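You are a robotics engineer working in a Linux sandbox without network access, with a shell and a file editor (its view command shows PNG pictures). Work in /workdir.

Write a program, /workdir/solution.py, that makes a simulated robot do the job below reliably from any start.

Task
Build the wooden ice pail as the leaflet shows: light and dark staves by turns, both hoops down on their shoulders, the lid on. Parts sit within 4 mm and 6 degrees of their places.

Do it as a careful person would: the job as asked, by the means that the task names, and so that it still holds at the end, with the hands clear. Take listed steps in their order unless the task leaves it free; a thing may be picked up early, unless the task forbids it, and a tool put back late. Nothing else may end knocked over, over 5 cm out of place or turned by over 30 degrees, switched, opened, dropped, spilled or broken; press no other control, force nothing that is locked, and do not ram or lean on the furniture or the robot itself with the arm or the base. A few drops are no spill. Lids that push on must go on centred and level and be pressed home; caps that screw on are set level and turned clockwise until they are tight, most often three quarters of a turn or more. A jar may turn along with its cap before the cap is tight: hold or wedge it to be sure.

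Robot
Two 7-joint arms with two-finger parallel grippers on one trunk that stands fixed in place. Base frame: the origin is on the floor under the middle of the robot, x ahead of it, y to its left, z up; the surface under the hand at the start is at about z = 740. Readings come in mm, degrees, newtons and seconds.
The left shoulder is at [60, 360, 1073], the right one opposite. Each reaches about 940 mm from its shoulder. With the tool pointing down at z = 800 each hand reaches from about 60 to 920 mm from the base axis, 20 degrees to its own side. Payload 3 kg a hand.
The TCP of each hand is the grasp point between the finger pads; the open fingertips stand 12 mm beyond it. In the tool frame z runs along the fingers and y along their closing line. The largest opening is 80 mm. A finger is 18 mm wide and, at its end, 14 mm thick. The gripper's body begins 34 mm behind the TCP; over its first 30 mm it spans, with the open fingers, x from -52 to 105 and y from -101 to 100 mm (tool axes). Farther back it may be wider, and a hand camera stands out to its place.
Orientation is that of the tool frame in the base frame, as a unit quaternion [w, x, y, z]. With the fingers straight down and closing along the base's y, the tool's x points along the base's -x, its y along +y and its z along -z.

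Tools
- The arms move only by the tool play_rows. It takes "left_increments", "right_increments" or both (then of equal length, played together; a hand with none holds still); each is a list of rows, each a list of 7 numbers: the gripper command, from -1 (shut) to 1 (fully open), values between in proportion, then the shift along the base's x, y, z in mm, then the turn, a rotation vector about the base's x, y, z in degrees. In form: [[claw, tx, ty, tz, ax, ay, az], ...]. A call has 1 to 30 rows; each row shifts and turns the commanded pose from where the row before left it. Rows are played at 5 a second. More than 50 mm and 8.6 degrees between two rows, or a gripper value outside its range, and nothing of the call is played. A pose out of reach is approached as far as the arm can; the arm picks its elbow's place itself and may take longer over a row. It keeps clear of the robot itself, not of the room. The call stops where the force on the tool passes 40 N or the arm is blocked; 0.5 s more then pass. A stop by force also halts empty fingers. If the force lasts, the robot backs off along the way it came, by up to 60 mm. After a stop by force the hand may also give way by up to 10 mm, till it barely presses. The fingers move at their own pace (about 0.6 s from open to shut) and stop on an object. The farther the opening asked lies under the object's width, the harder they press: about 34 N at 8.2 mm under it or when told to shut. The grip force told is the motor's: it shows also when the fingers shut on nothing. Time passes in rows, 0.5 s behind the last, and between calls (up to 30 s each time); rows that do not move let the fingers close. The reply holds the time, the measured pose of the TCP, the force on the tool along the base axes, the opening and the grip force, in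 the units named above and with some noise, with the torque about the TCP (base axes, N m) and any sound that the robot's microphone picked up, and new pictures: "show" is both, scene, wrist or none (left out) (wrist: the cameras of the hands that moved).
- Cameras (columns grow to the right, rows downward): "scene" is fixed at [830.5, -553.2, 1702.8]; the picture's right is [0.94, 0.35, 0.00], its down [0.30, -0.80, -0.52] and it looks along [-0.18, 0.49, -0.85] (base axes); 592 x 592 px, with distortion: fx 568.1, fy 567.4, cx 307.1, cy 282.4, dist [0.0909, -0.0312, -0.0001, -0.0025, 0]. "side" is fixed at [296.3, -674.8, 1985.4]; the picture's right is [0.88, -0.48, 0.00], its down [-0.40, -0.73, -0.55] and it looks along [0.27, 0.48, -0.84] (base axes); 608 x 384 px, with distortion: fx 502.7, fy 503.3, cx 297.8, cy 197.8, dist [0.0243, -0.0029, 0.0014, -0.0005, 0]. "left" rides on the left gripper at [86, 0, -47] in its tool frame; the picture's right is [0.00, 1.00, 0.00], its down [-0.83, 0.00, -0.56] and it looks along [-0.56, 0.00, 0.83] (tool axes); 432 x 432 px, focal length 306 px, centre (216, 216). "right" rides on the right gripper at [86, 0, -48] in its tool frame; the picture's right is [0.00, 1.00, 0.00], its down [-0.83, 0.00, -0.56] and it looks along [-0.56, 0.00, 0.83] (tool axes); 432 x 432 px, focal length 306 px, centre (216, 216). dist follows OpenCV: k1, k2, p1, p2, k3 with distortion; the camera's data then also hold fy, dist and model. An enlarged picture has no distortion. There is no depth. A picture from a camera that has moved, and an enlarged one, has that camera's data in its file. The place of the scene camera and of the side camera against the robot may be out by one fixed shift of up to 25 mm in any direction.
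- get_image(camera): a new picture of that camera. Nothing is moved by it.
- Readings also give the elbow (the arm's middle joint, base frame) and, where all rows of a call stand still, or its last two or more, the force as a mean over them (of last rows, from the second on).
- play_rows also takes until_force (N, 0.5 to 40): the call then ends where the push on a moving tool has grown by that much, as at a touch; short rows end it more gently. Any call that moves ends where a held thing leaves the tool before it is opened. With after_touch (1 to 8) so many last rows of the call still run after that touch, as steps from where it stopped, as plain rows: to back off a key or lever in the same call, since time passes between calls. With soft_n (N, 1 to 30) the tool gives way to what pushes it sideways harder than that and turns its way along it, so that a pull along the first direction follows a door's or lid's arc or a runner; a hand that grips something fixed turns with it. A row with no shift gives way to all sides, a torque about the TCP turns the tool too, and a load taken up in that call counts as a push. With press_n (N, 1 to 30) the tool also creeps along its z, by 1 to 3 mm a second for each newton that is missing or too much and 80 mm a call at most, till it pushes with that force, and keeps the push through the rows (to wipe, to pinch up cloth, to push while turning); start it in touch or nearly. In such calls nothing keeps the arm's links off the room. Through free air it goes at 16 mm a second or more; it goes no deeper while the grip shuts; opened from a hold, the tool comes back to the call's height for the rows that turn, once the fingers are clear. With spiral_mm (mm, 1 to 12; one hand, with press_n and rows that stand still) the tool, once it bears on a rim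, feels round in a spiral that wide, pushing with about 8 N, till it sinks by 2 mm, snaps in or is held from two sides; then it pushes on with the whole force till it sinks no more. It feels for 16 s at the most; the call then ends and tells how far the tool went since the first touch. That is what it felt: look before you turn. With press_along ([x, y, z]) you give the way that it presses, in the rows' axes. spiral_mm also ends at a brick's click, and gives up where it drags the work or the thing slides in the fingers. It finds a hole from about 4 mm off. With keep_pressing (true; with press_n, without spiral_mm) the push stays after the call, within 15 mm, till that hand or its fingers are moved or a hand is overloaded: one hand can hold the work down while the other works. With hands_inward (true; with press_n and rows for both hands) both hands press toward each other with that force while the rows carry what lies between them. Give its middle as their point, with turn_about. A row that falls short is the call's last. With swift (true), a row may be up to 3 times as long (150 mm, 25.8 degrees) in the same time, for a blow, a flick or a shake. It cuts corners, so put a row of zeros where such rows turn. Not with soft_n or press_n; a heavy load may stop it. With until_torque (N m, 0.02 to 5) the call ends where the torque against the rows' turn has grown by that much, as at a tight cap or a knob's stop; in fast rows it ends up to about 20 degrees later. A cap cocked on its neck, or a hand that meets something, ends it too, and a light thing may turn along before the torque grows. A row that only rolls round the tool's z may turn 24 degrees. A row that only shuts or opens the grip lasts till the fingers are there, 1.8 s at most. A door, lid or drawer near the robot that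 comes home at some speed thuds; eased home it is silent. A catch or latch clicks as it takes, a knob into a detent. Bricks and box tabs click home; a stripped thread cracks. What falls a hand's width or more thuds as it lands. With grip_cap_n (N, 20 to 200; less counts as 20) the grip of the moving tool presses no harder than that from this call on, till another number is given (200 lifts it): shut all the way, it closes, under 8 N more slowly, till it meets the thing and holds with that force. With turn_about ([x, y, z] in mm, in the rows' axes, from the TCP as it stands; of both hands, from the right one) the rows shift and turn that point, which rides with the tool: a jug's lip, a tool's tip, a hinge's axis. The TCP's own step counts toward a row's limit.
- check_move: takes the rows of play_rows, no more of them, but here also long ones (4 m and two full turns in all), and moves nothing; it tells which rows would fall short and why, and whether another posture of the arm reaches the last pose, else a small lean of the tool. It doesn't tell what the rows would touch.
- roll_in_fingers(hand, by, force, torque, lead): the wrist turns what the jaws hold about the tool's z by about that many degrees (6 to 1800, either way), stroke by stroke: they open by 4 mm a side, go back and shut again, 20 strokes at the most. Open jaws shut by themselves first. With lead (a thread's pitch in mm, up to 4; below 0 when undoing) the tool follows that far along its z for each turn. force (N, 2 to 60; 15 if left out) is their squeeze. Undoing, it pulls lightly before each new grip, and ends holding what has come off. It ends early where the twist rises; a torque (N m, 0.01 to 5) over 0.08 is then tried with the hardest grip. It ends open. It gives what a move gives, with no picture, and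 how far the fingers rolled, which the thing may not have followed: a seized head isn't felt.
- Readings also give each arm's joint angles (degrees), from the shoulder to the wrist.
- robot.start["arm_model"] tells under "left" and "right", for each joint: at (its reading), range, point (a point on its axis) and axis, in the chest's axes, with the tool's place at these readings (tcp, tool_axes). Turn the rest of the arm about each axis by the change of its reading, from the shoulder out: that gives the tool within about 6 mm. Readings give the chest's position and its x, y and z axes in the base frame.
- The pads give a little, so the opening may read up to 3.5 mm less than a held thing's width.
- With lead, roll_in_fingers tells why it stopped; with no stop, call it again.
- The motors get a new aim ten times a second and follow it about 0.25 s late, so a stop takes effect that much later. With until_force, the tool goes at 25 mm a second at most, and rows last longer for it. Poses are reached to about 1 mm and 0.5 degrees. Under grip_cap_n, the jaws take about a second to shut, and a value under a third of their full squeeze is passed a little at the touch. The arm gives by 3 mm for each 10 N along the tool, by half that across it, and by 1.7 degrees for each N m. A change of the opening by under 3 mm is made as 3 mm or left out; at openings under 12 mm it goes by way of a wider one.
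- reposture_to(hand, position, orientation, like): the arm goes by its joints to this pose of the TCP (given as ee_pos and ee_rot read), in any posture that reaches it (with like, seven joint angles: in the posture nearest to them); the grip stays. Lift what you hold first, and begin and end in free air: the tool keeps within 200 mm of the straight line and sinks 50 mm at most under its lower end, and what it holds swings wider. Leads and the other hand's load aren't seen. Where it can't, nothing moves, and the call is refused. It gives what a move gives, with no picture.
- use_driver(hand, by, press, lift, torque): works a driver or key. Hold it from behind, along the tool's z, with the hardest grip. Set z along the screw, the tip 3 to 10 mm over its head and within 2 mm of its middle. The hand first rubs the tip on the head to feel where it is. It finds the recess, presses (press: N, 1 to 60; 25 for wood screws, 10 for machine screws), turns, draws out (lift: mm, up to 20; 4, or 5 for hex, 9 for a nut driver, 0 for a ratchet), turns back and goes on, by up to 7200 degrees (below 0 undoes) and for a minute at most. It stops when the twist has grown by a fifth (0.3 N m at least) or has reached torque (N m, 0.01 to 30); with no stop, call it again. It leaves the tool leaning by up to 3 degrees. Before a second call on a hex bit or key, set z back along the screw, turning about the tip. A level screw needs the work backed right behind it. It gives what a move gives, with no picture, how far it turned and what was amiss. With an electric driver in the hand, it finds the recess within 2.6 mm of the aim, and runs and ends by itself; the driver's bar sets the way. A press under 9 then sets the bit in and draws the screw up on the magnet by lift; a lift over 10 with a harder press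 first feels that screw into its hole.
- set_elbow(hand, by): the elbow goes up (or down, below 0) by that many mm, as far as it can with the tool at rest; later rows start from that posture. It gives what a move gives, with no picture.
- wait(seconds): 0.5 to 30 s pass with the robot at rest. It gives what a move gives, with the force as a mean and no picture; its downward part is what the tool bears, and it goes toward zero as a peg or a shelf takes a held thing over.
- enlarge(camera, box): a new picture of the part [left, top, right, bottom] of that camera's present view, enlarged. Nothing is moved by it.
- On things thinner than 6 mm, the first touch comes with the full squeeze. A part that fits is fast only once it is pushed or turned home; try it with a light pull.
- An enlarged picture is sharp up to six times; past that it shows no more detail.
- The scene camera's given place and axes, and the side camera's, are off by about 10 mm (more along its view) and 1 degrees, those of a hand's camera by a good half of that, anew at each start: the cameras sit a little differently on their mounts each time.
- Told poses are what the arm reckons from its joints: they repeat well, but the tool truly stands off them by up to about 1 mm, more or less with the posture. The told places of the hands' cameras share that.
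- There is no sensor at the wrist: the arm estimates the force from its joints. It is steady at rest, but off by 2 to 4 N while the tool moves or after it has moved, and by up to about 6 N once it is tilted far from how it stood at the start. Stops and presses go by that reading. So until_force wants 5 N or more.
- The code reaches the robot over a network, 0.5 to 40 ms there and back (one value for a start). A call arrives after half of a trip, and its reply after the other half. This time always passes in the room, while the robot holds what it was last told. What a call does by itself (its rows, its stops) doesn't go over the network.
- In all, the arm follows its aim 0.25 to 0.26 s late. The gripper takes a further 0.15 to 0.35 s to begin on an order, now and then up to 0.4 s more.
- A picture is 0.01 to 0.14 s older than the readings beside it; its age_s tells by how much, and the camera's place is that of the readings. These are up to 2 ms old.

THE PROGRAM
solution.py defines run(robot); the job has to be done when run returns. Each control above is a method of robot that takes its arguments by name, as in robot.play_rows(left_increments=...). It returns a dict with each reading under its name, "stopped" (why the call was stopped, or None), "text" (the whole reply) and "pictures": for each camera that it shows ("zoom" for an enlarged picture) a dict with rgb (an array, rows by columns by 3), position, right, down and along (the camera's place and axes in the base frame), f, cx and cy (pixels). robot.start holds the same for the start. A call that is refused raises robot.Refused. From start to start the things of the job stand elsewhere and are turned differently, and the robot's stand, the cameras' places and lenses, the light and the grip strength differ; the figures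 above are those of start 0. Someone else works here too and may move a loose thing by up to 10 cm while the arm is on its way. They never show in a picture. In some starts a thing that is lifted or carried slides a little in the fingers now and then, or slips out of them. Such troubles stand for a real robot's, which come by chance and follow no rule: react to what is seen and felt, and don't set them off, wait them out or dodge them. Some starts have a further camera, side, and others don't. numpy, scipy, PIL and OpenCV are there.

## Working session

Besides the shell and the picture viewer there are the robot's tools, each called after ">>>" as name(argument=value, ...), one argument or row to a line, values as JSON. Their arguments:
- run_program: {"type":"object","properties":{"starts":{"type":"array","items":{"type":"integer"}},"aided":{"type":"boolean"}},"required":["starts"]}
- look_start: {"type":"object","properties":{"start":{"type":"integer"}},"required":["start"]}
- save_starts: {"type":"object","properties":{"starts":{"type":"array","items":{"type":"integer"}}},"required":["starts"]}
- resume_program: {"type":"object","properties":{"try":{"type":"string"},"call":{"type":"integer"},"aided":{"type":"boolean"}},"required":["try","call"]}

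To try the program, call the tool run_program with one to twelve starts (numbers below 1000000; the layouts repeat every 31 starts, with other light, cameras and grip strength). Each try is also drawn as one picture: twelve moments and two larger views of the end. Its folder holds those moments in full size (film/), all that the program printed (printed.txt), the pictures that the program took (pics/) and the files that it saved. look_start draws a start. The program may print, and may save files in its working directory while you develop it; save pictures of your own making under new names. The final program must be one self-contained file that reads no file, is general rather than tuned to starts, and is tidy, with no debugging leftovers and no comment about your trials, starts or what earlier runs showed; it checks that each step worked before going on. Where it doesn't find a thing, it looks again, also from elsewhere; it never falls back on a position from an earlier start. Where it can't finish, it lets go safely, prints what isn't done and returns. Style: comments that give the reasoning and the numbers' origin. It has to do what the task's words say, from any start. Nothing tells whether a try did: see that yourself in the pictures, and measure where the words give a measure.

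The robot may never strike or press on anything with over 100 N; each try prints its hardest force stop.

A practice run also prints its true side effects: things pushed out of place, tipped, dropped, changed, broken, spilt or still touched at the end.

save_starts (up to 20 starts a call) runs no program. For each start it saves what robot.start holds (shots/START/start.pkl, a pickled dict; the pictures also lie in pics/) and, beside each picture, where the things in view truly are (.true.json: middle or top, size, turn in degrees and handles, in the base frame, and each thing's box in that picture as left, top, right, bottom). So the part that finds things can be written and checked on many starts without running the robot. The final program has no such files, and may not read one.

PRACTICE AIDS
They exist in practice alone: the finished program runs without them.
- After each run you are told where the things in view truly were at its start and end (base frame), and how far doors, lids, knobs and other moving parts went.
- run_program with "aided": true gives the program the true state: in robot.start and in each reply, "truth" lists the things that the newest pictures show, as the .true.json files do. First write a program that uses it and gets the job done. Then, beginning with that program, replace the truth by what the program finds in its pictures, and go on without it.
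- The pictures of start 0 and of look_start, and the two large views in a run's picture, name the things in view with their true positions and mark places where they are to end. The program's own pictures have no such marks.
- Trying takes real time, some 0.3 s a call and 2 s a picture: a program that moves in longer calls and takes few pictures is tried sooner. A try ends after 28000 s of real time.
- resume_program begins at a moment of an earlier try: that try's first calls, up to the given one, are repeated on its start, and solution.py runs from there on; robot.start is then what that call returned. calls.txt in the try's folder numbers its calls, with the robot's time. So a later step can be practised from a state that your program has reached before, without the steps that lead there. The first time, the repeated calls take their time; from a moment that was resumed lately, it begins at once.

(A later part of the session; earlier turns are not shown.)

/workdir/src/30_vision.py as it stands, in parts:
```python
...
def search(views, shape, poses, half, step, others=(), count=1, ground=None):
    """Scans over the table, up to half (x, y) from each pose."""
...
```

>>> run_program(
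  starts=[11,14,25,9,30,21],
)

```text
start 11: the program ran to its end; ended at 1531 s after 787 calls; force stops 0; side effects: pail stave1 on the floor; picture: runs/021_start11/film.png
truly, at the start (base frame, mm): pail foot middle [770.0, -78.0, 764.0], turned -90.0 degrees; light stave middle [625.0, 27.0, 804.0], turned -90.0 degrees; dark stave middle [624.0, -183.0, 804.0], turned -90.0 degrees; light stave middle [625.0, 110.0, 804.0], turned -90.0 degrees; dark stave middle [624.0, -266.0, 804.0], turned -90.0 degrees; light stave middle [625.0, 193.0, 804.0], turned -90.0 degrees; dark stave middle [624.0, -349.0, 804.0], turned -90.0 degrees; light stave middle [625.0, 276.0, 804.0], turned -90.0 degrees; dark stave middle [624.0, -432.0, 804.0], turned -90.0 degrees; black hoop middle [796.0, 298.0, 757.0], turned -175.0 degrees; brass hoop middle [793.0, -459.0, 755.0], turned -108.0 degrees; steel liner middle [734.0, 133.0, 801.0], turned 130.0 degrees; drain plate middle [581.0, -69.0, 793.0], turned -81.0 degrees; pail lid middle [842.0, -236.0, 770.0], turned -90.0 degrees; grey work board middle [740.0, -78.0, 750.0], turned -90.0 degrees
truly, at the end (base frame, mm): pail foot middle [716.0, -34.0, 764.0], turned -81.0 degrees; light stave middle [658.0, -44.0, 814.0], turned -81.0 degrees; dark stave middle [709.0, -556.0, 6.0], turned 18.0 degrees; light stave middle [706.0, 24.0, 814.0], turned -171.0 degrees; dark stave middle [624.0, -266.0, 804.0], turned -90.0 degrees; light stave middle [773.0, -25.0, 814.0], turned 99.0 degrees; dark stave middle [624.0, -349.0, 804.0], turned -90.0 degrees; light stave middle [725.0, -92.0, 814.0], turned 9.0 degrees; dark stave middle [624.0, -432.0, 804.0], turned -90.0 degrees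; black hoop middle [796.0, 298.0, 757.0], turned -175.0 degrees; brass hoop middle [793.0, -459.0, 755.0], turned -108.0 degrees; steel liner middle [789.0, 82.0, 801.0], turned 119.0 degrees; drain plate middle [555.0, -69.0, 789.0], turned -82.0 degrees; pail lid middle [842.0, -236.0, 770.0], turned -90.0 degrees; door lever middle [389.0, 572.0, 1021.0], turned to -0.0 degrees (shut 0.0, open 40.0)
truly, parts that move: door lever turns from 0 (shut) to 40 (open) degrees: -0 at the start, -0 to -0 on the way, -0 at the end
Setback: dropped on purpose.
Setback: dropped on purpose.
Setback: dropped on purpose.
Setback: dropped on purpose.
Setback: dropped on purpose.
Setback: the dark stave is not where it was.
Setback: the dark stave is not where it was.
Setback: the dark stave is not where it was.
Setback: the dark stave is not where it was.
Setback: the dark stave is not where it was.
Setback: the dark stave is not where it was.
Setback: the dark stave is not where it was.
Setback: the dark stave is not where it was.
Not finished: the dark stave is not where it was.  Not on the pail: dark stave, dark stave, dark stave, dark stave
calls 787 pics 157 robot time 1530.6 real 2806 cpu 956 elbows 425.1 -446.9

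start 14: the program ran to its end; ended at 1631 s after 797 calls; force stops 0; side effects: pail stave6 on the floor; picture: runs/021_start14/film.png
truly, at the start (base frame, mm): pail foot middle [818.0, 77.0, 764.0], turned -93.0 degrees; light stave middle [678.0, 189.0, 804.0], turned -93.0 degrees; dark stave middle [668.0, -21.0, 804.0], turned -93.0 degrees; light stave middle [682.0, 272.0, 804.0], turned -93.0 degrees; dark stave middle [664.0, -104.0, 804.0], turned -93.0 degrees; light stave middle [686.0, 354.0, 804.0], turned -93.0 degrees; dark stave middle [660.0, -187.0, 804.0], turned -93.0 degrees; light stave middle [690.0, 437.0, 804.0], turned -93.0 degrees; dark stave middle [656.0, -270.0, 804.0], turned -93.0 degrees; black hoop middle [836.0, 429.0, 757.0], turned 163.0 degrees; brass hoop middle [812.0, -294.0, 755.0], turned -93.0 degrees; steel liner middle [826.0, 263.0, 801.0], turned -151.0 degrees; drain plate middle [758.0, -86.0, 793.0], turned -93.0 degrees; pail lid middle [882.0, -84.0, 770.0], turned -93.0 degrees; door middle [150.0, 722.0, 999.0], turned to 0.0 degrees (shut 0.0, open 100.0); door lever middle [439.0, 722.0, 1021.0], turned to -0.0 degrees (shut 0.0, open 40.0)
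truly, at the end (base frame, mm): pail foot middle [708.0, 89.0, 764.0], turned -55.0 degrees; light stave middle [660.0, 55.0, 814.0], turned -55.0 degrees; dark stave middle [668.0, -21.0, 804.0], turned -93.0 degrees; light stave middle [675.0, 137.0, 814.0], turned -145.0 degrees; dark stave middle [664.0, -104.0, 804.0], turned -93.0 degrees; light stave middle [810.0, -294.0, 804.0], turned 180.0 degrees; dark stave middle [660.0, -187.0, 804.0], turned -93.0 degrees; light stave middle [420.0, 53.0, 6.0], turned -94.0 degrees; dark stave middle [656.0, -270.0, 804.0], turned -93.0 degrees; black hoop middle [836.0, 429.0, 757.0], turned 163.0 degrees; brass hoop middle [812.0, -294.0, 755.0], turned -93.0 degrees; steel liner middle [692.0, 438.0, 813.0], turned -138.0 degrees; drain plate middle [758.0, -86.0, 793.0], turned -93.0 degrees; pail lid middle [882.0, -84.0, 770.0], turned -93.0 degrees; door lever middle [439.0, 722.0, 1021.0], turned to -0.0 degrees (shut 0.0, open 40.0)
truly, parts that move: door turns from 0 (shut) to 100 (open) degrees: 0 at the start, 0 to 0 on the way, 0 at the end; door lever turns from 0 (shut) to 40 (open) degrees: -0 at the start, -0 to -0 on the way, -0 at the end
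Setback: dropped on purpose.
Setback: dropped on purpose.
Setback: the fingers missed the light stave.
Setback: dropped on purpose.
Setback: dropped on purpose.
Setback: no room to stand the light stave up.
Setback: the light stave is not where it was.
Setback: the light stave is not where it was.
Setback: the light stave is not where it was.
Setback: the light stave is not where it was.
Setback: no way to take the toppled light stave.
Setback: no way to take the toppled light stave.
Not finished: no way to take the toppled light stave.  Not on the pail: light stave, light stave, dark stave, dark stave, dark stave, dark stave
calls 797 pics 172 robot time 1630.7 real 4881 cpu 2959 elbows 420.9 -402.2

start 25: the program ran to its end; ended at 1108 s after 658 calls; force stops 0; side effects: none; picture: runs/021_start25/film.png
truly, at the start (base frame, mm): pail foot middle [770.0, 72.0, 764.0], turned -90.0 degrees; light stave middle [625.0, 177.0, 804.0], turned -90.0 degrees; dark stave middle [625.0, -33.0, 804.0], turned -90.0 degrees; light stave middle [625.0, 260.0, 804.0], turned -90.0 degrees; dark stave middle [625.0, -116.0, 804.0], turned -90.0 degrees; light stave middle [625.0, 343.0, 804.0], turned -90.0 degrees; dark stave middle [625.0, -199.0, 804.0], turned -90.0 degrees; light stave middle [625.0, 426.0, 804.0], turned -90.0 degrees; dark stave middle [625.0, -282.0, 804.0], turned -90.0 degrees; black hoop middle [762.0, 466.0, 757.0], turned 65.0 degrees; brass hoop middle [757.0, -267.0, 755.0], turned 118.0 degrees; steel liner middle [820.0, 232.0, 801.0], turned -90.0 degrees; drain plate middle [718.0, -93.0, 793.0], turned -90.0 degrees; pail lid middle [842.0, -86.0, 770.0], turned -90.0 degrees; grey work board middle [740.0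, 72.0, 750.0], turned -90.0 degrees; door lever middle [389.0, 722.0, 1021.0], turned to -0.0 degrees (shut 0.0, open 40.0)
truly, at the end (base frame, mm): pail foot middle [713.0, 52.0, 764.0], turned -61.0 degrees; light stave middle [662.0, 24.0, 814.0], turned -61.0 degrees; dark stave middle [625.0, -33.0, 804.0], turned -90.0 degrees; light stave middle [741.0, 1.0, 814.0], turned 28.0 degrees; dark stave middle [625.0, -116.0, 804.0], turned -90.0 degrees; light stave middle [685.0, 103.0, 814.0], turned -151.0 degrees; dark stave middle [625.0, -199.0, 804.0], turned -90.0 degrees; light stave middle [761.0, -269.0, 804.0], turned 150.0 degrees; dark stave middle [625.0, -282.0, 804.0], turned -90.0 degrees; black hoop middle [762.0, 466.0, 757.0], turned 65.0 degrees; brass hoop middle [757.0, -267.0, 755.0], turned 118.0 degrees; steel liner middle [841.0, 323.0, 801.0], turned -82.0 degrees; drain plate middle [718.0, -93.0, 793.0], turned -90.0 degrees; pail lid middle [842.0, -86.0, 770.0], turned -90.0 degrees; door lever middle [389.0, 722.0, 1021.0], turned to -0.0 degrees (shut 0.0, open 40.0)
truly, parts that move: door lever turns from 0 (shut) to 40 (open) degrees: -0 at the start, -0 to -0 on the way, -0 at the end
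Setback: dropped on purpose.
Setback: dropped on purpose.
Setback: dropped on purpose.
Setback: dropped on purpose.
Not finished: no headway.  Not on the pail: light stave, dark stave, dark stave, dark stave, dark stave
calls 658 pics 116 robot time 1107.9 real 1896 cpu 458 elbows 503.0 -427.9

start 9: the program ran to its end; ended at 1284 s after 728 calls; force stops 0; side effects: none; picture: runs/021_start9/film.png
truly, at the start (base frame, mm): pail foot middle [767.0, 19.0, 764.0], turned -91.0 degrees; light stave middle [624.0, 127.0, 804.0], turned -91.0 degrees; dark stave middle [619.0, -83.0, 804.0], turned -91.0 degrees; light stave middle [626.0, 210.0, 804.0], turned -91.0 degrees; dark stave middle [617.0, -166.0, 804.0], turned -91.0 degrees; light stave middle [628.0, 293.0, 804.0], turned -91.0 degrees; dark stave middle [615.0, -249.0, 804.0], turned -91.0 degrees; light stave middle [630.0, 376.0, 804.0], turned -91.0 degrees; dark stave middle [613.0, -332.0, 804.0], turned -91.0 degrees; black hoop middle [816.0, 356.0, 757.0], turned 165.0 degrees; brass hoop middle [752.0, -302.0, 755.0], turned -102.0 degrees; steel liner middle [821.0, 177.0, 801.0], turned -91.0 degrees; drain plate middle [711.0, -145.0, 793.0], turned -91.0 degrees; pail lid middle [835.0, -141.0, 770.0], turned -91.0 degrees; grey work board middle [737.0, 19.0, 750.0], turned -91.0 degrees; door lever middle [389.0, 672.0, 1021.0], turned to -0.0 degrees (shut 0.0, open 40.0)
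truly, at the end (base frame, mm): pail foot middle [727.0, 8.0, 764.0], turned -68.0 degrees; light stave middle [749.0, -46.0, 814.0], turned 22.0 degrees; dark stave middle [750.0, -302.0, 804.0], turned 1.0 degrees; light stave middle [672.0, -13.0, 814.0], turned -68.0 degrees; dark stave middle [674.0, 32.0, 814.0], turned -114.0 degrees; light stave middle [706.0, 63.0, 814.0], turned -159.0 degrees; dark stave middle [615.0, -249.0, 804.0], turned -91.0 degrees; light stave middle [782.0, 30.0, 814.0], turned 112.0 degrees; dark stave middle [613.0, -332.0, 804.0], turned -91.0 degrees; black hoop middle [816.0, 356.0, 757.0], turned 165.0 degrees; brass hoop middle [752.0, -302.0, 755.0], turned -102.0 degrees; steel liner middle [821.0, 177.0, 801.0], turned -91.0 degrees; drain plate middle [711.0, -145.0, 793.0], turned -91.0 degrees; pail lid middle [835.0, -141.0, 770.0], turned -91.0 degrees; door lever middle [389.0, 672.0, 1021.0], turned to -0.0 degrees (shut 0.0, open 40.0)
truly, parts that move: door lever turns from 0 (shut) to 40 (open) degrees: -0 at the start, -0 to -0 on the way, -0 at the end
Setback: dropped on purpose.
Setback: dropped on purpose.
Setback: dropped on purpose.
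Setback: dropped on purpose.
Setback: dropped on purpose.
Setback: dropped on purpose.
The pail is built.
calls 728 pics 132 robot time 1283.1 real 1891 cpu 369 elbows 422.0 -405.2

start 30: the program ran to its end; ended at 1965 s after 787 calls; force stops 0; side effects: none; picture: runs/021_start30/film.png
truly, at the start (base frame, mm): pail foot middle [812.0, 26.0, 764.0], turned -88.0 degrees; light stave middle [664.0, 127.0, 804.0], turned -88.0 degrees; dark stave middle [670.0, -83.0, 804.0], turned -88.0 degrees; light stave middle [662.0, 210.0, 804.0], turned -88.0 degrees; dark stave middle [672.0, -166.0, 804.0], turned -88.0 degrees; light stave middle [660.0, 293.0, 804.0], turned -88.0 degrees; dark stave middle [674.0, -249.0, 804.0], turned -88.0 degrees; light stave middle [657.0, 376.0, 804.0], turned -88.0 degrees; dark stave middle [676.0, -332.0, 804.0], turned -88.0 degrees; black hoop middle [840.0, 403.0, 757.0], turned 6.0 degrees; brass hoop middle [843.0, -350.0, 755.0], turned 74.0 degrees; steel liner middle [846.0, 191.0, 801.0], turned 8.0 degrees; drain plate middle [765.0, -140.0, 793.0], turned -88.0 degrees; pail lid middle [907.0, -178.0, 770.0], turned 5.0 degrees; door lever middle [439.0, 672.0, 1021.0], turned to -0.0 degrees (shut 0.0, open 40.0)
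truly, at the end (base frame, mm): pail foot middle [716.0, 26.0, 764.0], turned -65.0 degrees; light stave middle [663.0, 2.0, 814.0], turned -65.0 degrees; dark stave middle [677.0, -83.0, 804.0], turned -88.0 degrees; light stave middle [180.0, 155.0, 52.0], turned -87.0 degrees; dark stave middle [672.0, -166.0, 804.0], turned -88.0 degrees; light stave middle [660.0, 293.0, 804.0], turned -88.0 degrees; dark stave middle [674.0, -249.0, 804.0], turned -88.0 degrees; light stave middle [657.0, 376.0, 804.0], turned -88.0 degrees; dark stave middle [676.0, -332.0, 804.0], turned -88.0 degrees; black hoop middle [840.0, 403.0, 757.0], turned 6.0 degrees; brass hoop middle [842.0, -350.0, 755.0], turned 74.0 degrees; steel liner middle [846.0, 191.0, 801.0], turned 8.0 degrees; drain plate middle [765.0, -140.0, 793.0], turned -88.0 degrees; pail lid middle [907.0, -178.0, 770.0], turned 5.0 degrees; door lever middle [439.0, 672.0, 1021.0], turned to -0.0 degrees (shut 0.0, open 40.0)
truly, parts that move: door lever turns from 0 (shut) to 40 (open) degrees: -0 at the start, -0 to -0 on the way, -0 at the end
Setback: dropped on purpose.
Setback: the pail is not where it was.
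Setback: dropped on purpose.
Setback: the dark stave is not found.
Setback: the dark stave is not found.
Setback: the dark stave is not found.
Setback: the dark stave is not found.
Setback: the dark stave is not found.
Setback: the dark stave is not found.
Setback: the dark stave is not found.
Not finished: the dark stave is not found.  Not on the pail: light stave, light stave, light stave, dark stave, dark stave, dark stave, dark stave
calls 787 pics 219 robot time 1965.4 real 9303 cpu 6947 elbows 464.9 -398.1

start 21: the program ran to its end; ended at 1146 s after 654 calls; force stops 0; side effects: none; picture: runs/021_start21/film.png
truly, at the start (base frame, mm): pail foot middle [757.0, 10.0, 764.0], turned -89.0 degrees; light stave middle [609.0, 112.0, 804.0], turned -89.0 degrees; dark stave middle [614.0, -98.0, 804.0], turned -89.0 degrees; light stave middle [607.0, 195.0, 804.0], turned -89.0 degrees; dark stave middle [616.0, -181.0, 804.0], turned -89.0 degrees; light stave middle [605.0, 278.0, 804.0], turned -89.0 degrees; dark stave middle [618.0, -264.0, 804.0], turned -89.0 degrees; light stave middle [603.0, 361.0, 804.0], turned -89.0 degrees; dark stave middle [620.0, -347.0, 804.0], turned -89.0 degrees; black hoop middle [791.0, 339.0, 757.0], turned -149.0 degrees; brass hoop middle [754.0, -325.0, 755.0], turned 131.0 degrees; steel liner middle [803.0, 172.0, 801.0], turned -89.0 degrees; drain plate middle [709.0, -156.0, 793.0], turned -89.0 degrees; pail lid middle [833.0, -146.0, 770.0], turned -89.0 degrees; grey work board middle [727.0, 10.0, 750.0], turned -89.0 degrees; door lever middle [389.0, 622.0, 1021.0], turned to -0.0 degrees (shut 0.0, open 40.0)
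truly, at the end (base frame, mm): pail foot middle [724.0, 5.0, 764.0], turned -70.0 degrees; light stave middle [669.0, -15.0, 814.0], turned -71.0 degrees; dark stave middle [671.0, 30.0, 814.0], turned -115.0 degrees; light stave middle [742.0, -50.0, 814.0], turned 20.0 degrees; dark stave middle [616.0, -181.0, 804.0], turned -89.0 degrees; light stave middle [704.0, 60.0, 814.0], turned -160.0 degrees; dark stave middle [618.0, -264.0, 804.0], turned -89.0 degrees; light stave middle [778.0, 25.0, 814.0], turned 110.0 degrees; dark stave middle [620.0, -347.0, 804.0], turned -89.0 degrees; black hoop middle [791.0, 339.0, 757.0], turned -149.0 degrees; brass hoop middle [754.0, -325.0, 755.0], turned 131.0 degrees; steel liner middle [789.0, 343.0, 801.0], turned -94.0 degrees; drain plate middle [709.0, -156.0, 793.0], turned -89.0 degrees; pail lid middle [833.0, -146.0, 770.0], turned -89.0 degrees; door lever middle [389.0, 622.0, 1021.0], turned to -0.0 degrees (shut 0.0, open 40.0)
truly, parts that move: door lever turns from 0 (shut) to 40 (open) degrees: -0 at the start, -0 to -0 on the way, -0 at the end
Setback: dropped on purpose.
Setback: dropped on purpose.
Setback: the left arm was stopped on its way: stopped in row 9 (left hand): the held thing left the tool; the commanded pose is now the measured one.
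Setback: dropped on purpose.
Setback: dropped on purpose.
Setback: dropped on purpose.
The pail is built.
calls 654 pics 122 robot time 1145.0 real 1654 cpu 358 elbows 417.0 -408.9
```

```bash
cd /workdir; cat > lg.py <<'E'
import re,sys
r,a,b=sys.argv[1],int(sys.argv[2]),int(sys.argv[3]); w=int(sys.argv[4]) if len(sys.argv)>4 else 200
skip=re.compile(r'\] +(board|foot|light stave|dark stave|liner|lid|drain plate|brass hoop|black hoop) \[|PARTS|hands free')
for l in open(f'runs/{r}/log.txt'):
    m=re.match(r'\[\s*(\d+)',l)
    if m and a<=int(m.group(1))<=b and not skip.search(l):
        l=re.sub(r'\s+',' ',l.rstrip()).replace('the force on the tool changed by as much as','touch').replace('[ ','[')
        print(l[:w])
E
for r in runs/021_*; do echo == $r; grep -E "SETBACK|DROPPED|again|RESCUE|handed|set down|set aside|draw to" $r/log.txt | sed 's/  */ /g' | cut -c1-140 | head -36; done
```

```text
== runs/021_start11
[ 58 t 101.1] DROPPED light stave near [667.32 -25.62 986.66]
[ 58 t 101.1] SETBACK in add dropped on purpose []
[ 85 t 136.4] again light stave found [715.9 12.71 755.69] lean 89 xz 1.00 [0.7, 0.7, 0.7, 0.7, 0.54, 0.53]
[ 85 t 136.4] RESCUE light stave [ 662.22 -1.52 748.65 -119.12 -16.42 -120.48] lean 89
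[ 101 t 189.1] DROPPED light stave near [692.14 231.83 952.28]
[ 101 t 189.1] SETBACK in set_down dropped on purpose []
[ 126 t 222.1] again light stave found [689.96 232.1 803.26] lean 0 xz 0.00 [0.82, 0.82, 0.82, 0.82, 0.44, 0.39]
[ 126 t 222.1] RESCUE light stave [ 662.22 -1.43 748.46 -118.89 -16.51 -120.58] lean 89
[ 155 t 300.7] handed 48.4 [0.9, 3.1, 0.7] [ 0.42 -0.04 0.97 -0.02 0.05 0.31]
[ 172 t 326.2] set down
[ 206 t 375.2] draw to -40.03011245482839 [713.51 -31.97 748.39 -0.04 0.2 9.97] from [768.64 -78.28 748.24 -0.06 0.2 -0.03]
[ 250 t 456.1] DROPPED light stave near [704.74 27.15 985.96]
[ 250 t 456.1] SETBACK in add dropped on purpose []
[ 277 t 491.8] again light stave found [711.86 -27.37 784.96] lean 90 xz 1.00 [0.69, 0.69, 0.69, 0.69, 0.47, 0.42]
[ 277 t 491.8] RESCUE light stave [703.43 27.56 778.23 75.16 -65.55 76.62] lean 90
[ 307 t 569.2] handed 48.8 [1.4, 0.6, 0.6] [ 1.1 -0.17 0.23 -0.17 -0.08 -0.12]
[ 324 t 598.2] set down
[ 373 t 667.4] DROPPED light stave near [659.4 152.51 996.6 ]
[ 373 t 667.4] SETBACK in add dropped on purpose []
[ 400 t 702.2] again light stave found [684.95 205.47 754.51] lean 90 xz 1.00 [0.82, 0.82, 0.82, 0.81, 0.81, 0.58]
[ 400 t 702.2] RESCUE light stave [658.28 156.68 748.07 -89.68 -54.33 -90.69] lean 90
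[ 426 t 773.3] set down
[ 426 t 773.3] set aside liner [790.12 81.88 749.39 -0.15 -0.36 0.27] []
[ 426 t 773.3] RESCUE light stave [658.28 156.68 748.07 -89.68 -54.33 -90.69] lean 90
[ 454 t 827.5] handed 49.0 [0.4, 2.8, 0.8] [-0.58 0.3 0.25 -0.1 0.14 -0.2 ]
[ 471 t 852.6] set down
[ 554 t 977.8] DROPPED dark stave near [651.48 -59.43 994.87]
[ 554 t 977.8] SETBACK in add dropped on purpose []
[ 581 t1013.2] again dark stave found [ 480.4 -274.98 744.25] lean 100 xz -0.98 [0.58, 0.58, 0.53, 0.52, 0.51, 0.49]
[ 581 t1013.2] again drain plate found [553.42 -68.17 789.33] lean 11 xz 0.19 [0.84, 0.5, 0.47, 0.45, 0.43, 0.41]
[ 581 t1013.2] RESCUE dark stave [ 426.76 -275.18 760.26 3.8 99.88 2.78] lean 100
[ 586 t1051.3] SETBACK in take the dark stave is not where it was []
[ 609 t1082.0] again dark stave found [ 480.34 -324.83 740.29] lean 95 xz -0.99 [0.62, 0.62, 0.6, 0.6, 0.56, 0.56]
[ 609 t1082.0] RESCUE dark stave [ 425.52 -323.03 751.46 -1.75 94.84 -3.82] lean 95
[ 614 t1117.3] SETBACK in take the dark stave is not where it was []
[ 637 t1146.7] again dark stave found [ 479.85 -321.87 743.96] lean 80 xz 0.96 [0.6, 0.6, 0.6, 0.6, 0.59, 0.59]
== runs/021_start14
[ 58 t 103.3] DROPPED light stave near [679.92 189.81 984.02]
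[ 58 t 103.3] SETBACK in add dropped on purpose []
[ 85 t 138.6] again light stave found [678.3 188.12 805.61] lean 0 xz 0.00 [0.74, 0.61, 0.52, 0.5, 0.43, 0.42]
[ 119 t 213.7] draw to -2.769339615773219 [721.41 82.19 749.27 0.01 0.03 27.23] from [817.3 77.56 749.21 0. 0.04 -2.77]
[ 148 t 260.3] draw to -14.10594130510763 [705.71 87.72 749.46 -0.02 0.02 35.89] from [721.23 83.82 749.45 -0.02 0.02 25.89]
[ 193 t 337.5] DROPPED light stave near [675.24 169.6 994.71]
[ 193 t 337.5] SETBACK in add dropped on purpose []
[ 220 t 372.3] again light stave found [730.5 208.88 762.42] lean 96 xz 0.99 [0.69, 0.68, 0.51, 0.5, 0.5, 0.45]
[ 220 t 372.3] RESCUE light stave [674.69 213.26 762.1 131.52 -4.44 117.6 ] lean 96
[ 235 t 422.7] SETBACK in take the fingers missed the light stave []
[ 258 t 455.7] RESCUE light stave [680.82 219.69 761.32 127.01 -11.84 113.74] lean 96
[ 286 t 512.3] handed 48.2 [-2.6, -2.0, 2.4] [-1.23 0.27 0.49 0.14 0.1 0.01]
[ 303 t 536.1] set down
[ 318 t 558.8] DROPPED light stave near [672.01 139.46 993.44]
[ 318 t 558.8] SETBACK in add dropped on purpose []
[ 345 t 593.4] again light stave found [702.79 92.76 786.76] lean 88 xz 1.00 [0.57, 0.56, 0.56, 0.4, 0.4, 0.4]
[ 345 t 593.4] RESCUE light stave [671.59 138.44 778.17 91.5 -49.7 96.32] lean 88
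[ 373 t 667.3] handed 48.7 [-1.6, -0.3, 0.7] [-0.94 0.48 0.21 0.21 0.11 0.26]
[ 390 t 692.8] set down
[ 439 t 762.3] DROPPED light stave near [711.85 282.63 994.3 ]
[ 439 t 762.3] SETBACK in add dropped on purpose []
[ 466 t 798.6] again light stave found [762.14 218.12 756.23] lean 89 xz 1.00 [0.68, 0.68, 0.68, 0.62, 0.62, 0.61]
[ 466 t 798.6] RESCUE light stave [742.55 269.99 748.51 83. -57.98 85.48] lean 89
[ 492 t 867.1] set down
[ 492 t 867.1] set aside liner [691.39 437.55 760.71 -0.15 0.18 0. ] []
[ 492 t 867.1] RESCUE light stave [742.55 269.99 748.51 83. -57.98 85.48] lean 89
[ 520 t 915.4] handed 49.1 [-1.4, -4.1, 1.8] [0.39 0.35 0.63 0.07 0.26 0.03]
[ 520 t 915.4] SETBACK in rescue no room to stand the light stave up []
[ 551 t 956.0] again light stave LOST [561.23 36.2 955.92] lean 53 xz 0.80 [0.41, 0.36, 0.36, 0.35, 0.34, 0.34]
[ 571 t1010.7] again light stave LOST [561.23 36.2 955.92] lean 53 xz 0.80 [0.48, 0.46, 0.43, 0.38, 0.38, 0.35]
[ 591 t1065.2] again light stave found [473.13 98.09 803.44] lean 3 xz 0.05 [0.5, 0.5, 0.43, 0.41, 0.35, 0.34]
[ 596 t1100.7] SETBACK in take the light stave is not where it was []
[ 619 t1130.7] again light stave LOST [473.13 98.09 803.44] lean 3 xz 0.05 [0.45, 0.44, 0.42, 0.41, 0.38, 0.38]
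[ 637 t1184.2] again light stave found [472.81 122.28 792.96] lean 7 xz -0.12 [0.51, 0.51, 0.49, 0.46, 0.39, 0.38]
[ 642 t1219.4] SETBACK in take the light stave is not where it was []
[ 665 t1249.4] again light stave LOST [472.81 122.28 792.96] lean 7 xz -0.12 [0.46, 0.38, 0.35, 0.35, 0.34, 0.34]
== runs/021_start21
[ 58 t 101.7] DROPPED light stave near [653.6 60.13 986.68]
[ 58 t 101.7] SETBACK in add dropped on purpose []
[ 85 t 137.0] again light stave found [693.09 54.21 781.52] lean 67 xz 0.86 [0.71, 0.71, 0.7, 0.47, 0.47, 0.45]
[ 85 t 137.0] RESCUE light stave [644.25 53.38 754.18 89.09 14.76 133.86] lean 67
[ 103 t 190.3] DROPPED light stave near [683.88 248.04 905.8 ]
[ 103 t 190.3] SETBACK in set_down dropped on purpose []
[ 128 t 223.2] again light stave found [680.98 249.46 804.26] lean 0 xz 0.00 [0.73, 0.67, 0.66, 0.48, 0.35, 0.3]
[ 128 t 223.2] RESCUE light stave [644.34 53.42 754.02 89.14 14.61 134.09] lean 67
[ 157 t 298.5] handed 49.0 [1.8, 1.0, 2.7] [-0.21 -0.5 1.08 -0.07 0.03 0.12]
[ 174 t 321.7] set down
[ 208 t 372.9] draw to 11.053105405580382 [724.46 4.13 748.68 -0.02 0.03 21.05] from [755.87 10.26 748.67 -0.02 0.03 1.05]
[ 249 t 433.4] SETBACK in add the left arm was stopped on its way: stopped in row 9 (left hand): the held thing left the tool; the commanded
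[ 276 t 468.8] again light stave found [746.39 113.2 756.08] lean 89 xz 1.00 [0.62, 0.62, 0.61, 0.61, 0.42, 0.41]
[ 276 t 468.8] RESCUE light stave [699.7 143.25 748.9 107.92 -31.31 108.93] lean 89
[ 302 t 538.3] set down
[ 302 t 538.3] set aside liner [789.36 341.78 749.62 -0.18 -0.24 0.16] []
[ 302 t 538.3] RESCUE light stave [699.7 143.25 748.9 107.92 -31.31 108.93] lean 89
[ 330 t 585.8] handed 48.6 [-0.5, 0.5, 3.1] [ 0.75 0.34 0.81 -0.16 0.2 -0.14]
[ 347 t 609.5] set down
[ 362 t 630.2] DROPPED light stave near [682.08 111.65 995.18]
[ 362 t 630.2] SETBACK in add dropped on purpose []
[ 389 t 665.3] again light stave found [713.2 228.88 756.02] lean 89 xz 1.00 [0.69, 0.69, 0.69, 0.69, 0.44, 0.44]
[ 389 t 665.3] RESCUE light stave [ 659.6 214.73 748.22 -118.58 -17.07 -121.85] lean 89
[ 417 t 742.9] handed 48.8 [0.4, 1.4, 3.8] [ 0.43 0.21 0.39 -0.05 0. 0.19]
[ 434 t 769.1] set down
[ 517 t 895.2] DROPPED light stave near [697.6 185.28 996.36]
[ 517 t 895.2] SETBACK in add dropped on purpose []
[ 544 t 931.4] again light stave found [699. 181.55 804.68] lean 0 xz -0.00 [0.78, 0.78, 0.78, 0.4, 0.34, 0.29]
[ 593 t1032.1] DROPPED dark stave near [665.98 30.7 986. ]
[ 593 t1032.1] SETBACK in add dropped on purpose []
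[ 620 t1068.1] again dark stave found [652.85 28.55 803.4 ] lean 7 xz 0.13 [0.59, 0.59, 0.41, 0.31, 0.3, 0.29]
== runs/021_start25
[ 58 t 102.7] DROPPED light stave near [687.47 98.24 985.47]
[ 58 t 102.7] SETBACK in add dropped on purpose []
[ 85 t 137.9] again light stave found [620.96 85.69 754.72] lean 94 xz -1.00 [0.87, 0.87, 0.87, 0.87, 0.87, 0.72]
[ 85 t 137.9] RESCUE light stave [ 676.01 85.18 764.86 130.96 -2.49 -122.69] lean 94
[ 114 t 214.1] handed 49.0 [-2.3, -0.7, 2.5] [-0.67 0.7 0.43 0.38 -0.15 -0.01]
[ 131 t 239.7] set down
[ 165 t 288.8] draw to 19.90951504771533 [708.82 49.79 748.85 -0. 0.07 29.91] from [769. 71.59 748.78 -0.02 0.06 -0.09]
[ 207 t 353.1] DROPPED light stave near [632.68 242.7 994.19]
[ 207 t 353.1] SETBACK in add dropped on purpose []
[ 234 t 387.1] again light stave found [665.13 165.84 770.25] lean 73 xz 0.96 [0.74, 0.74, 0.74, 0.74, 0.54, 0.54]
[ 234 t 387.1] RESCUE light stave [674.07 216.5 748.15 50.22 -61.25 69.44] lean 73
[ 264 t 462.8] handed 49.0 [0.1, 1.0, 3.2] [ 0.76 0.12 -0.21 0.05 0.15 -0.04]
[ 281 t 489.0] set down
[ 296 t 509.9] DROPPED light stave near [632.63 316.19 994.5 ]
[ 296 t 509.9] SETBACK in add dropped on purpose []
[ 323 t 544.5] again light stave found [633.93 300.05 816.07] lean 0 xz 0.00 [0.86, 0.56, 0.56, 0.54, 0.54, 0.53]
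[ 406 t 699.7] DROPPED light stave near [706.19 229.08 994.01]
[ 406 t 699.7] SETBACK in add dropped on purpose []
[ 433 t 734.9] again light stave found [733.6 168.59 770.83] lean 73 xz 0.95 [0.84, 0.84, 0.83, 0.56, 0.55, 0.55]
[ 433 t 734.9] RESCUE light stave [709.24 213.53 748.01 73.2 -44.56 100.92] lean 73
[ 460 t 802.6] set down
[ 460 t 802.6] set aside liner [840.47 322.57 749.19 -0.04 0.07 -0.32] []
[ 460 t 802.6] RESCUE light stave [709.24 213.53 748.01 73.2 -44.56 100.92] lean 73
[ 489 t 850.3] handed 49.0 [-1.5, -1.2, 2.2] [ 0.92 -0.01 -0.55 0.27 -0.38 0.26]
[ 506 t 876.2] set down
[ 531 t 912.9] set down
[ 531 t 912.9] set aside light stave [ 759.19 -274.43 749.4 -0.15 0.29 89.89] []
[ 556 t 952.9] set down
[ 556 t 952.9] set aside light stave [ 756.51 -273.72 748.46 0.13 0.1 60.02] []
[ 581 t 991.3] set down
[ 581 t 991.3] set aside light stave [ 757.66 -273.88 748.12 -0.3 0.11 59.66] []
[ 606 t1030.1] set down
[ 606 t1030.1] set aside light stave [ 756.73 -273.6 750.54 -0.07 0.24 60. ] []
[ 631 t1068.4] set down
[ 631 t1068.4] set aside light stave [ 757.91 -273.67 748.05 -0.11 -0.23 59.72] []
[ 656 t1106.5] set down
== runs/021_start30
[ 58 t 102.0] DROPPED light stave near [736.12 42.21 986.68]
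[ 58 t 102.0] SETBACK in add dropped on purpose []
[ 85 t 137.5] again light stave found [671.72 35.36 754.7 ] lean 94 xz -1.00 [0.84, 0.84, 0.84, 0.84, 0.83, 0.63]
[ 85 t 137.5] RESCUE light stave [ 726.72 37.57 764.89 129.74 0.99 -121.36] lean 94
[ 114 t 215.1] handed 48.7 [-0.1, 0.4, -1.1] [-0.78 -0.86 0.64 -0.23 -0.01 -0.09]
[ 131 t 240.9] set down
[ 147 t 265.7] SETBACK in measure the pail is not where it was [0.08, 0.16]
[ 162 t 286.3] set down
[ 215 t 364.2] draw to -13.308908248808825 [720.45 19.36 748.68 -0.04 0.08 26.69] from [868.36 -15.63 748.55 -0.06 0.06 1.69]
[ 259 t 442.7] DROPPED light stave near [667.71 196.07 994.74]
[ 259 t 442.7] SETBACK in add dropped on purpose []
[ 286 t 477.3] again light stave found [677.12 -82.32 804.68] lean 9 xz 0.16 [0.59, 0.48, 0.47, 0.38, 0.37, 0.37]
[ 286 t 477.3] again dark stave LOST [669.67 -82.62 804.2 ] lean 0 xz -0.00 [0.48, 0.47, 0.38, 0.37, 0.36, 0.36]
[ 304 t 530.7] again dark stave LOST [669.67 -82.62 804.2 ] lean 0 xz -0.00 [0.44, 0.43, 0.43, 0.43, 0.43, 0.36]
[ 322 t 583.7] again dark stave LOST [669.67 -82.62 804.2 ] lean 0 xz -0.00 [0.42, 0.42, 0.41, 0.4, 0.39, 0.38]
[ 340 t 637.0] again dark stave LOST [669.67 -82.62 804.2 ] lean 0 xz -0.00 [0.39, 0.39, 0.38, 0.38, 0.34, 0.33]
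[ 340 t 637.0] SETBACK in look_round the dark stave is not found []
[ 360 t 691.7] again dark stave LOST [669.67 -82.62 804.2 ] lean 0 xz -0.00 [0.46, 0.46, 0.36, 0.36, 0.36, 0.36]
[ 378 t 746.6] again dark stave LOST [669.67 -82.62 804.2 ] lean 0 xz -0.00 [0.45, 0.45, 0.38, 0.38, 0.37, 0.37]
[ 396 t 800.0] again dark stave LOST [669.67 -82.62 804.2 ] lean 0 xz -0.00 [0.48, 0.42, 0.4, 0.39, 0.37, 0.37]
[ 414 t 853.2] again dark stave LOST [669.67 -82.62 804.2 ] lean 0 xz -0.00 [0.41, 0.38, 0.38, 0.38, 0.34, 0.33]
[ 414 t 853.2] SETBACK in look_round the dark stave is not found []
[ 434 t 907.9] again dark stave LOST [669.67 -82.62 804.2 ] lean 0 xz -0.00 [0.38, 0.37, 0.37, 0.37, 0.36, 0.35]
[ 452 t 962.0] again dark stave LOST [669.67 -82.62 804.2 ] lean 0 xz -0.00 [0.41, 0.37, 0.37, 0.37, 0.37, 0.35]
[ 470 t1015.2] again dark stave LOST [669.67 -82.62 804.2 ] lean 0 xz -0.00 [0.46, 0.44, 0.42, 0.38, 0.38, 0.38]
[ 488 t1068.6] again dark stave LOST [669.67 -82.62 804.2 ] lean 0 xz -0.00 [0.43, 0.39, 0.39, 0.38, 0.35, 0.35]
[ 488 t1068.6] SETBACK in look_round the dark stave is not found []
[ 508 t1125.5] again dark stave LOST [669.67 -82.62 804.2 ] lean 0 xz -0.00 [0.4, 0.4, 0.37, 0.37, 0.34, 0.34]
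[ 526 t1178.8] again dark stave LOST [669.67 -82.62 804.2 ] lean 0 xz -0.00 [0.44, 0.42, 0.39, 0.39, 0.39, 0.36]
[ 544 t1232.0] again dark stave LOST [669.67 -82.62 804.2 ] lean 0 xz -0.00 [0.45, 0.45, 0.41, 0.41, 0.36, 0.36]
[ 562 t1285.3] again dark stave LOST [669.67 -82.62 804.2 ] lean 0 xz -0.00 [0.36, 0.36, 0.36, 0.36, 0.35, 0.33]
[ 562 t1285.3] SETBACK in look_round the dark stave is not found []
[ 582 t1340.0] again dark stave LOST [669.67 -82.62 804.2 ] lean 0 xz -0.00 [0.47, 0.46, 0.39, 0.37, 0.35, 0.34]
[ 600 t1393.4] again dark stave LOST [669.67 -82.62 804.2 ] lean 0 xz -0.00 [0.44, 0.4, 0.38, 0.38, 0.37, 0.34]
[ 618 t1447.3] again dark stave LOST [669.67 -82.62 804.2 ] lean 0 xz -0.00 [0.45, 0.45, 0.44, 0.44, 0.43, 0.41]
[ 636 t1501.7] again dark stave LOST [669.67 -82.62 804.2 ] lean 0 xz -0.00 [0.39, 0.39, 0.39, 0.39, 0.35, 0.33]
== runs/021_start9
[ 58 t 104.3] DROPPED light stave near [640. 108. 984.63]
[ 58 t 104.3] SETBACK in add dropped on purpose []
[ 85 t 140.2] again light stave found [694.21 110.71 755.32] lean 89 xz 1.00 [0.75, 0.75, 0.75, 0.75, 0.53, 0.53]
[ 85 t 140.2] RESCUE light stave [638.8 108.12 747.82 126.02 5.29 128.38] lean 89
[ 101 t 191.9] DROPPED light stave near [633.78 222.76 984.78]
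[ 101 t 191.9] SETBACK in set_down dropped on purpose []
[ 128 t 226.9] again light stave found [567. 225.16 752.49] lean 108 xz -0.95 [0.76, 0.75, 0.58, 0.57, 0.53, 0.53]
[ 128 t 226.9] RESCUE light stave [638.83 107.95 747.33 125.99 5.2 128.39] lean 89
[ 156 t 304.5] handed 48.1 [-0.3, 1.0, -1.2] [-1.04 -0.07 0.3 -0.05 0.1 -0.02]
[ 173 t 330.2] set down
[ 173 t 330.2] RESCUE light stave [ 618.01 226.91 775.5 143.74 0.54 -105.22] lean 108
[ 204 t 383.6] handed 48.7 [-3.7, 1.3, -1.5] [ 0.15 0.25 0.4 0.27 -0.03 0.02]
[ 221 t 407.8] set down
[ 255 t 458.1] draw to 18.594990633961874 [728.47 5.28 748.53 -0. 0.12 23.59] from [766.38 18.03 748.45 -0.03 0.12 -1.41]
[ 298 t 522.2] DROPPED light stave near [671.44 166.05 993.36]
[ 298 t 522.2] SETBACK in add dropped on purpose []
[ 325 t 557.7] again light stave found [671.68 156.12 804.26] lean 0 xz 0.00 [0.85, 0.85, 0.49, 0.4, 0.4, 0.35]
[ 408 t 714.4] DROPPED light stave near [639.16 358.54 995.96]
[ 408 t 714.4] SETBACK in add dropped on purpose []
[ 435 t 751.9] again light stave found [696.65 339.43 763.76] lean 79 xz 0.98 [0.76, 0.76, 0.76, 0.52, 0.49, 0.47]
[ 435 t 751.9] RESCUE light stave [645.86 355.6 746.65 105.91 -18.3 129.48] lean 79
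[ 463 t 827.1] handed 48.4 [-1.8, 1.5, -1.5] [ 0.14 -0.17 0.61 0.36 0.28 -0.02]
[ 480 t 853.3] set down
[ 505 t 891.0] set down
[ 505 t 891.0] set aside light stave [ 748.97 -309.24 748.09 -0.1 -0. 89.64] []
[ 530 t 931.8] set down
[ 530 t 931.8] set aside light stave [ 671.89 -237.28 748.4 -0.23 -0.07 89.61] []
[ 580 t1006.9] DROPPED dark stave near [657.73 2.9 994.44]
[ 580 t1006.9] SETBACK in add dropped on purpose []
[ 607 t1043.2] again dark stave found [564.44 38.48 751.91] lean 106 xz -0.96 [0.76, 0.59, 0.44, 0.42, 0.42, 0.42]
[ 607 t1043.2] RESCUE dark stave [ 616.06 37.36 773.55 -143.48 2.53 108.04] lean 106
[ 635 t1120.5] handed 48.4 [-2.9, 0.7, -5.1] [-0.15 -0.14 0.48 -0.19 -0.14 -0.1 ]
[ 652 t1149.0] set down
[ 667 t1170.5] DROPPED dark stave near [ 619.82 -166.12 994.87]
[ 667 t1170.5] SETBACK in add dropped on purpose []
[ 694 t1205.6] again dark stave found [ 616.62 -166.93 804.3 ] lean 0 xz -0.00 [0.82, 0.82, 0.52, 0.49, 0.49, 0.48]
```

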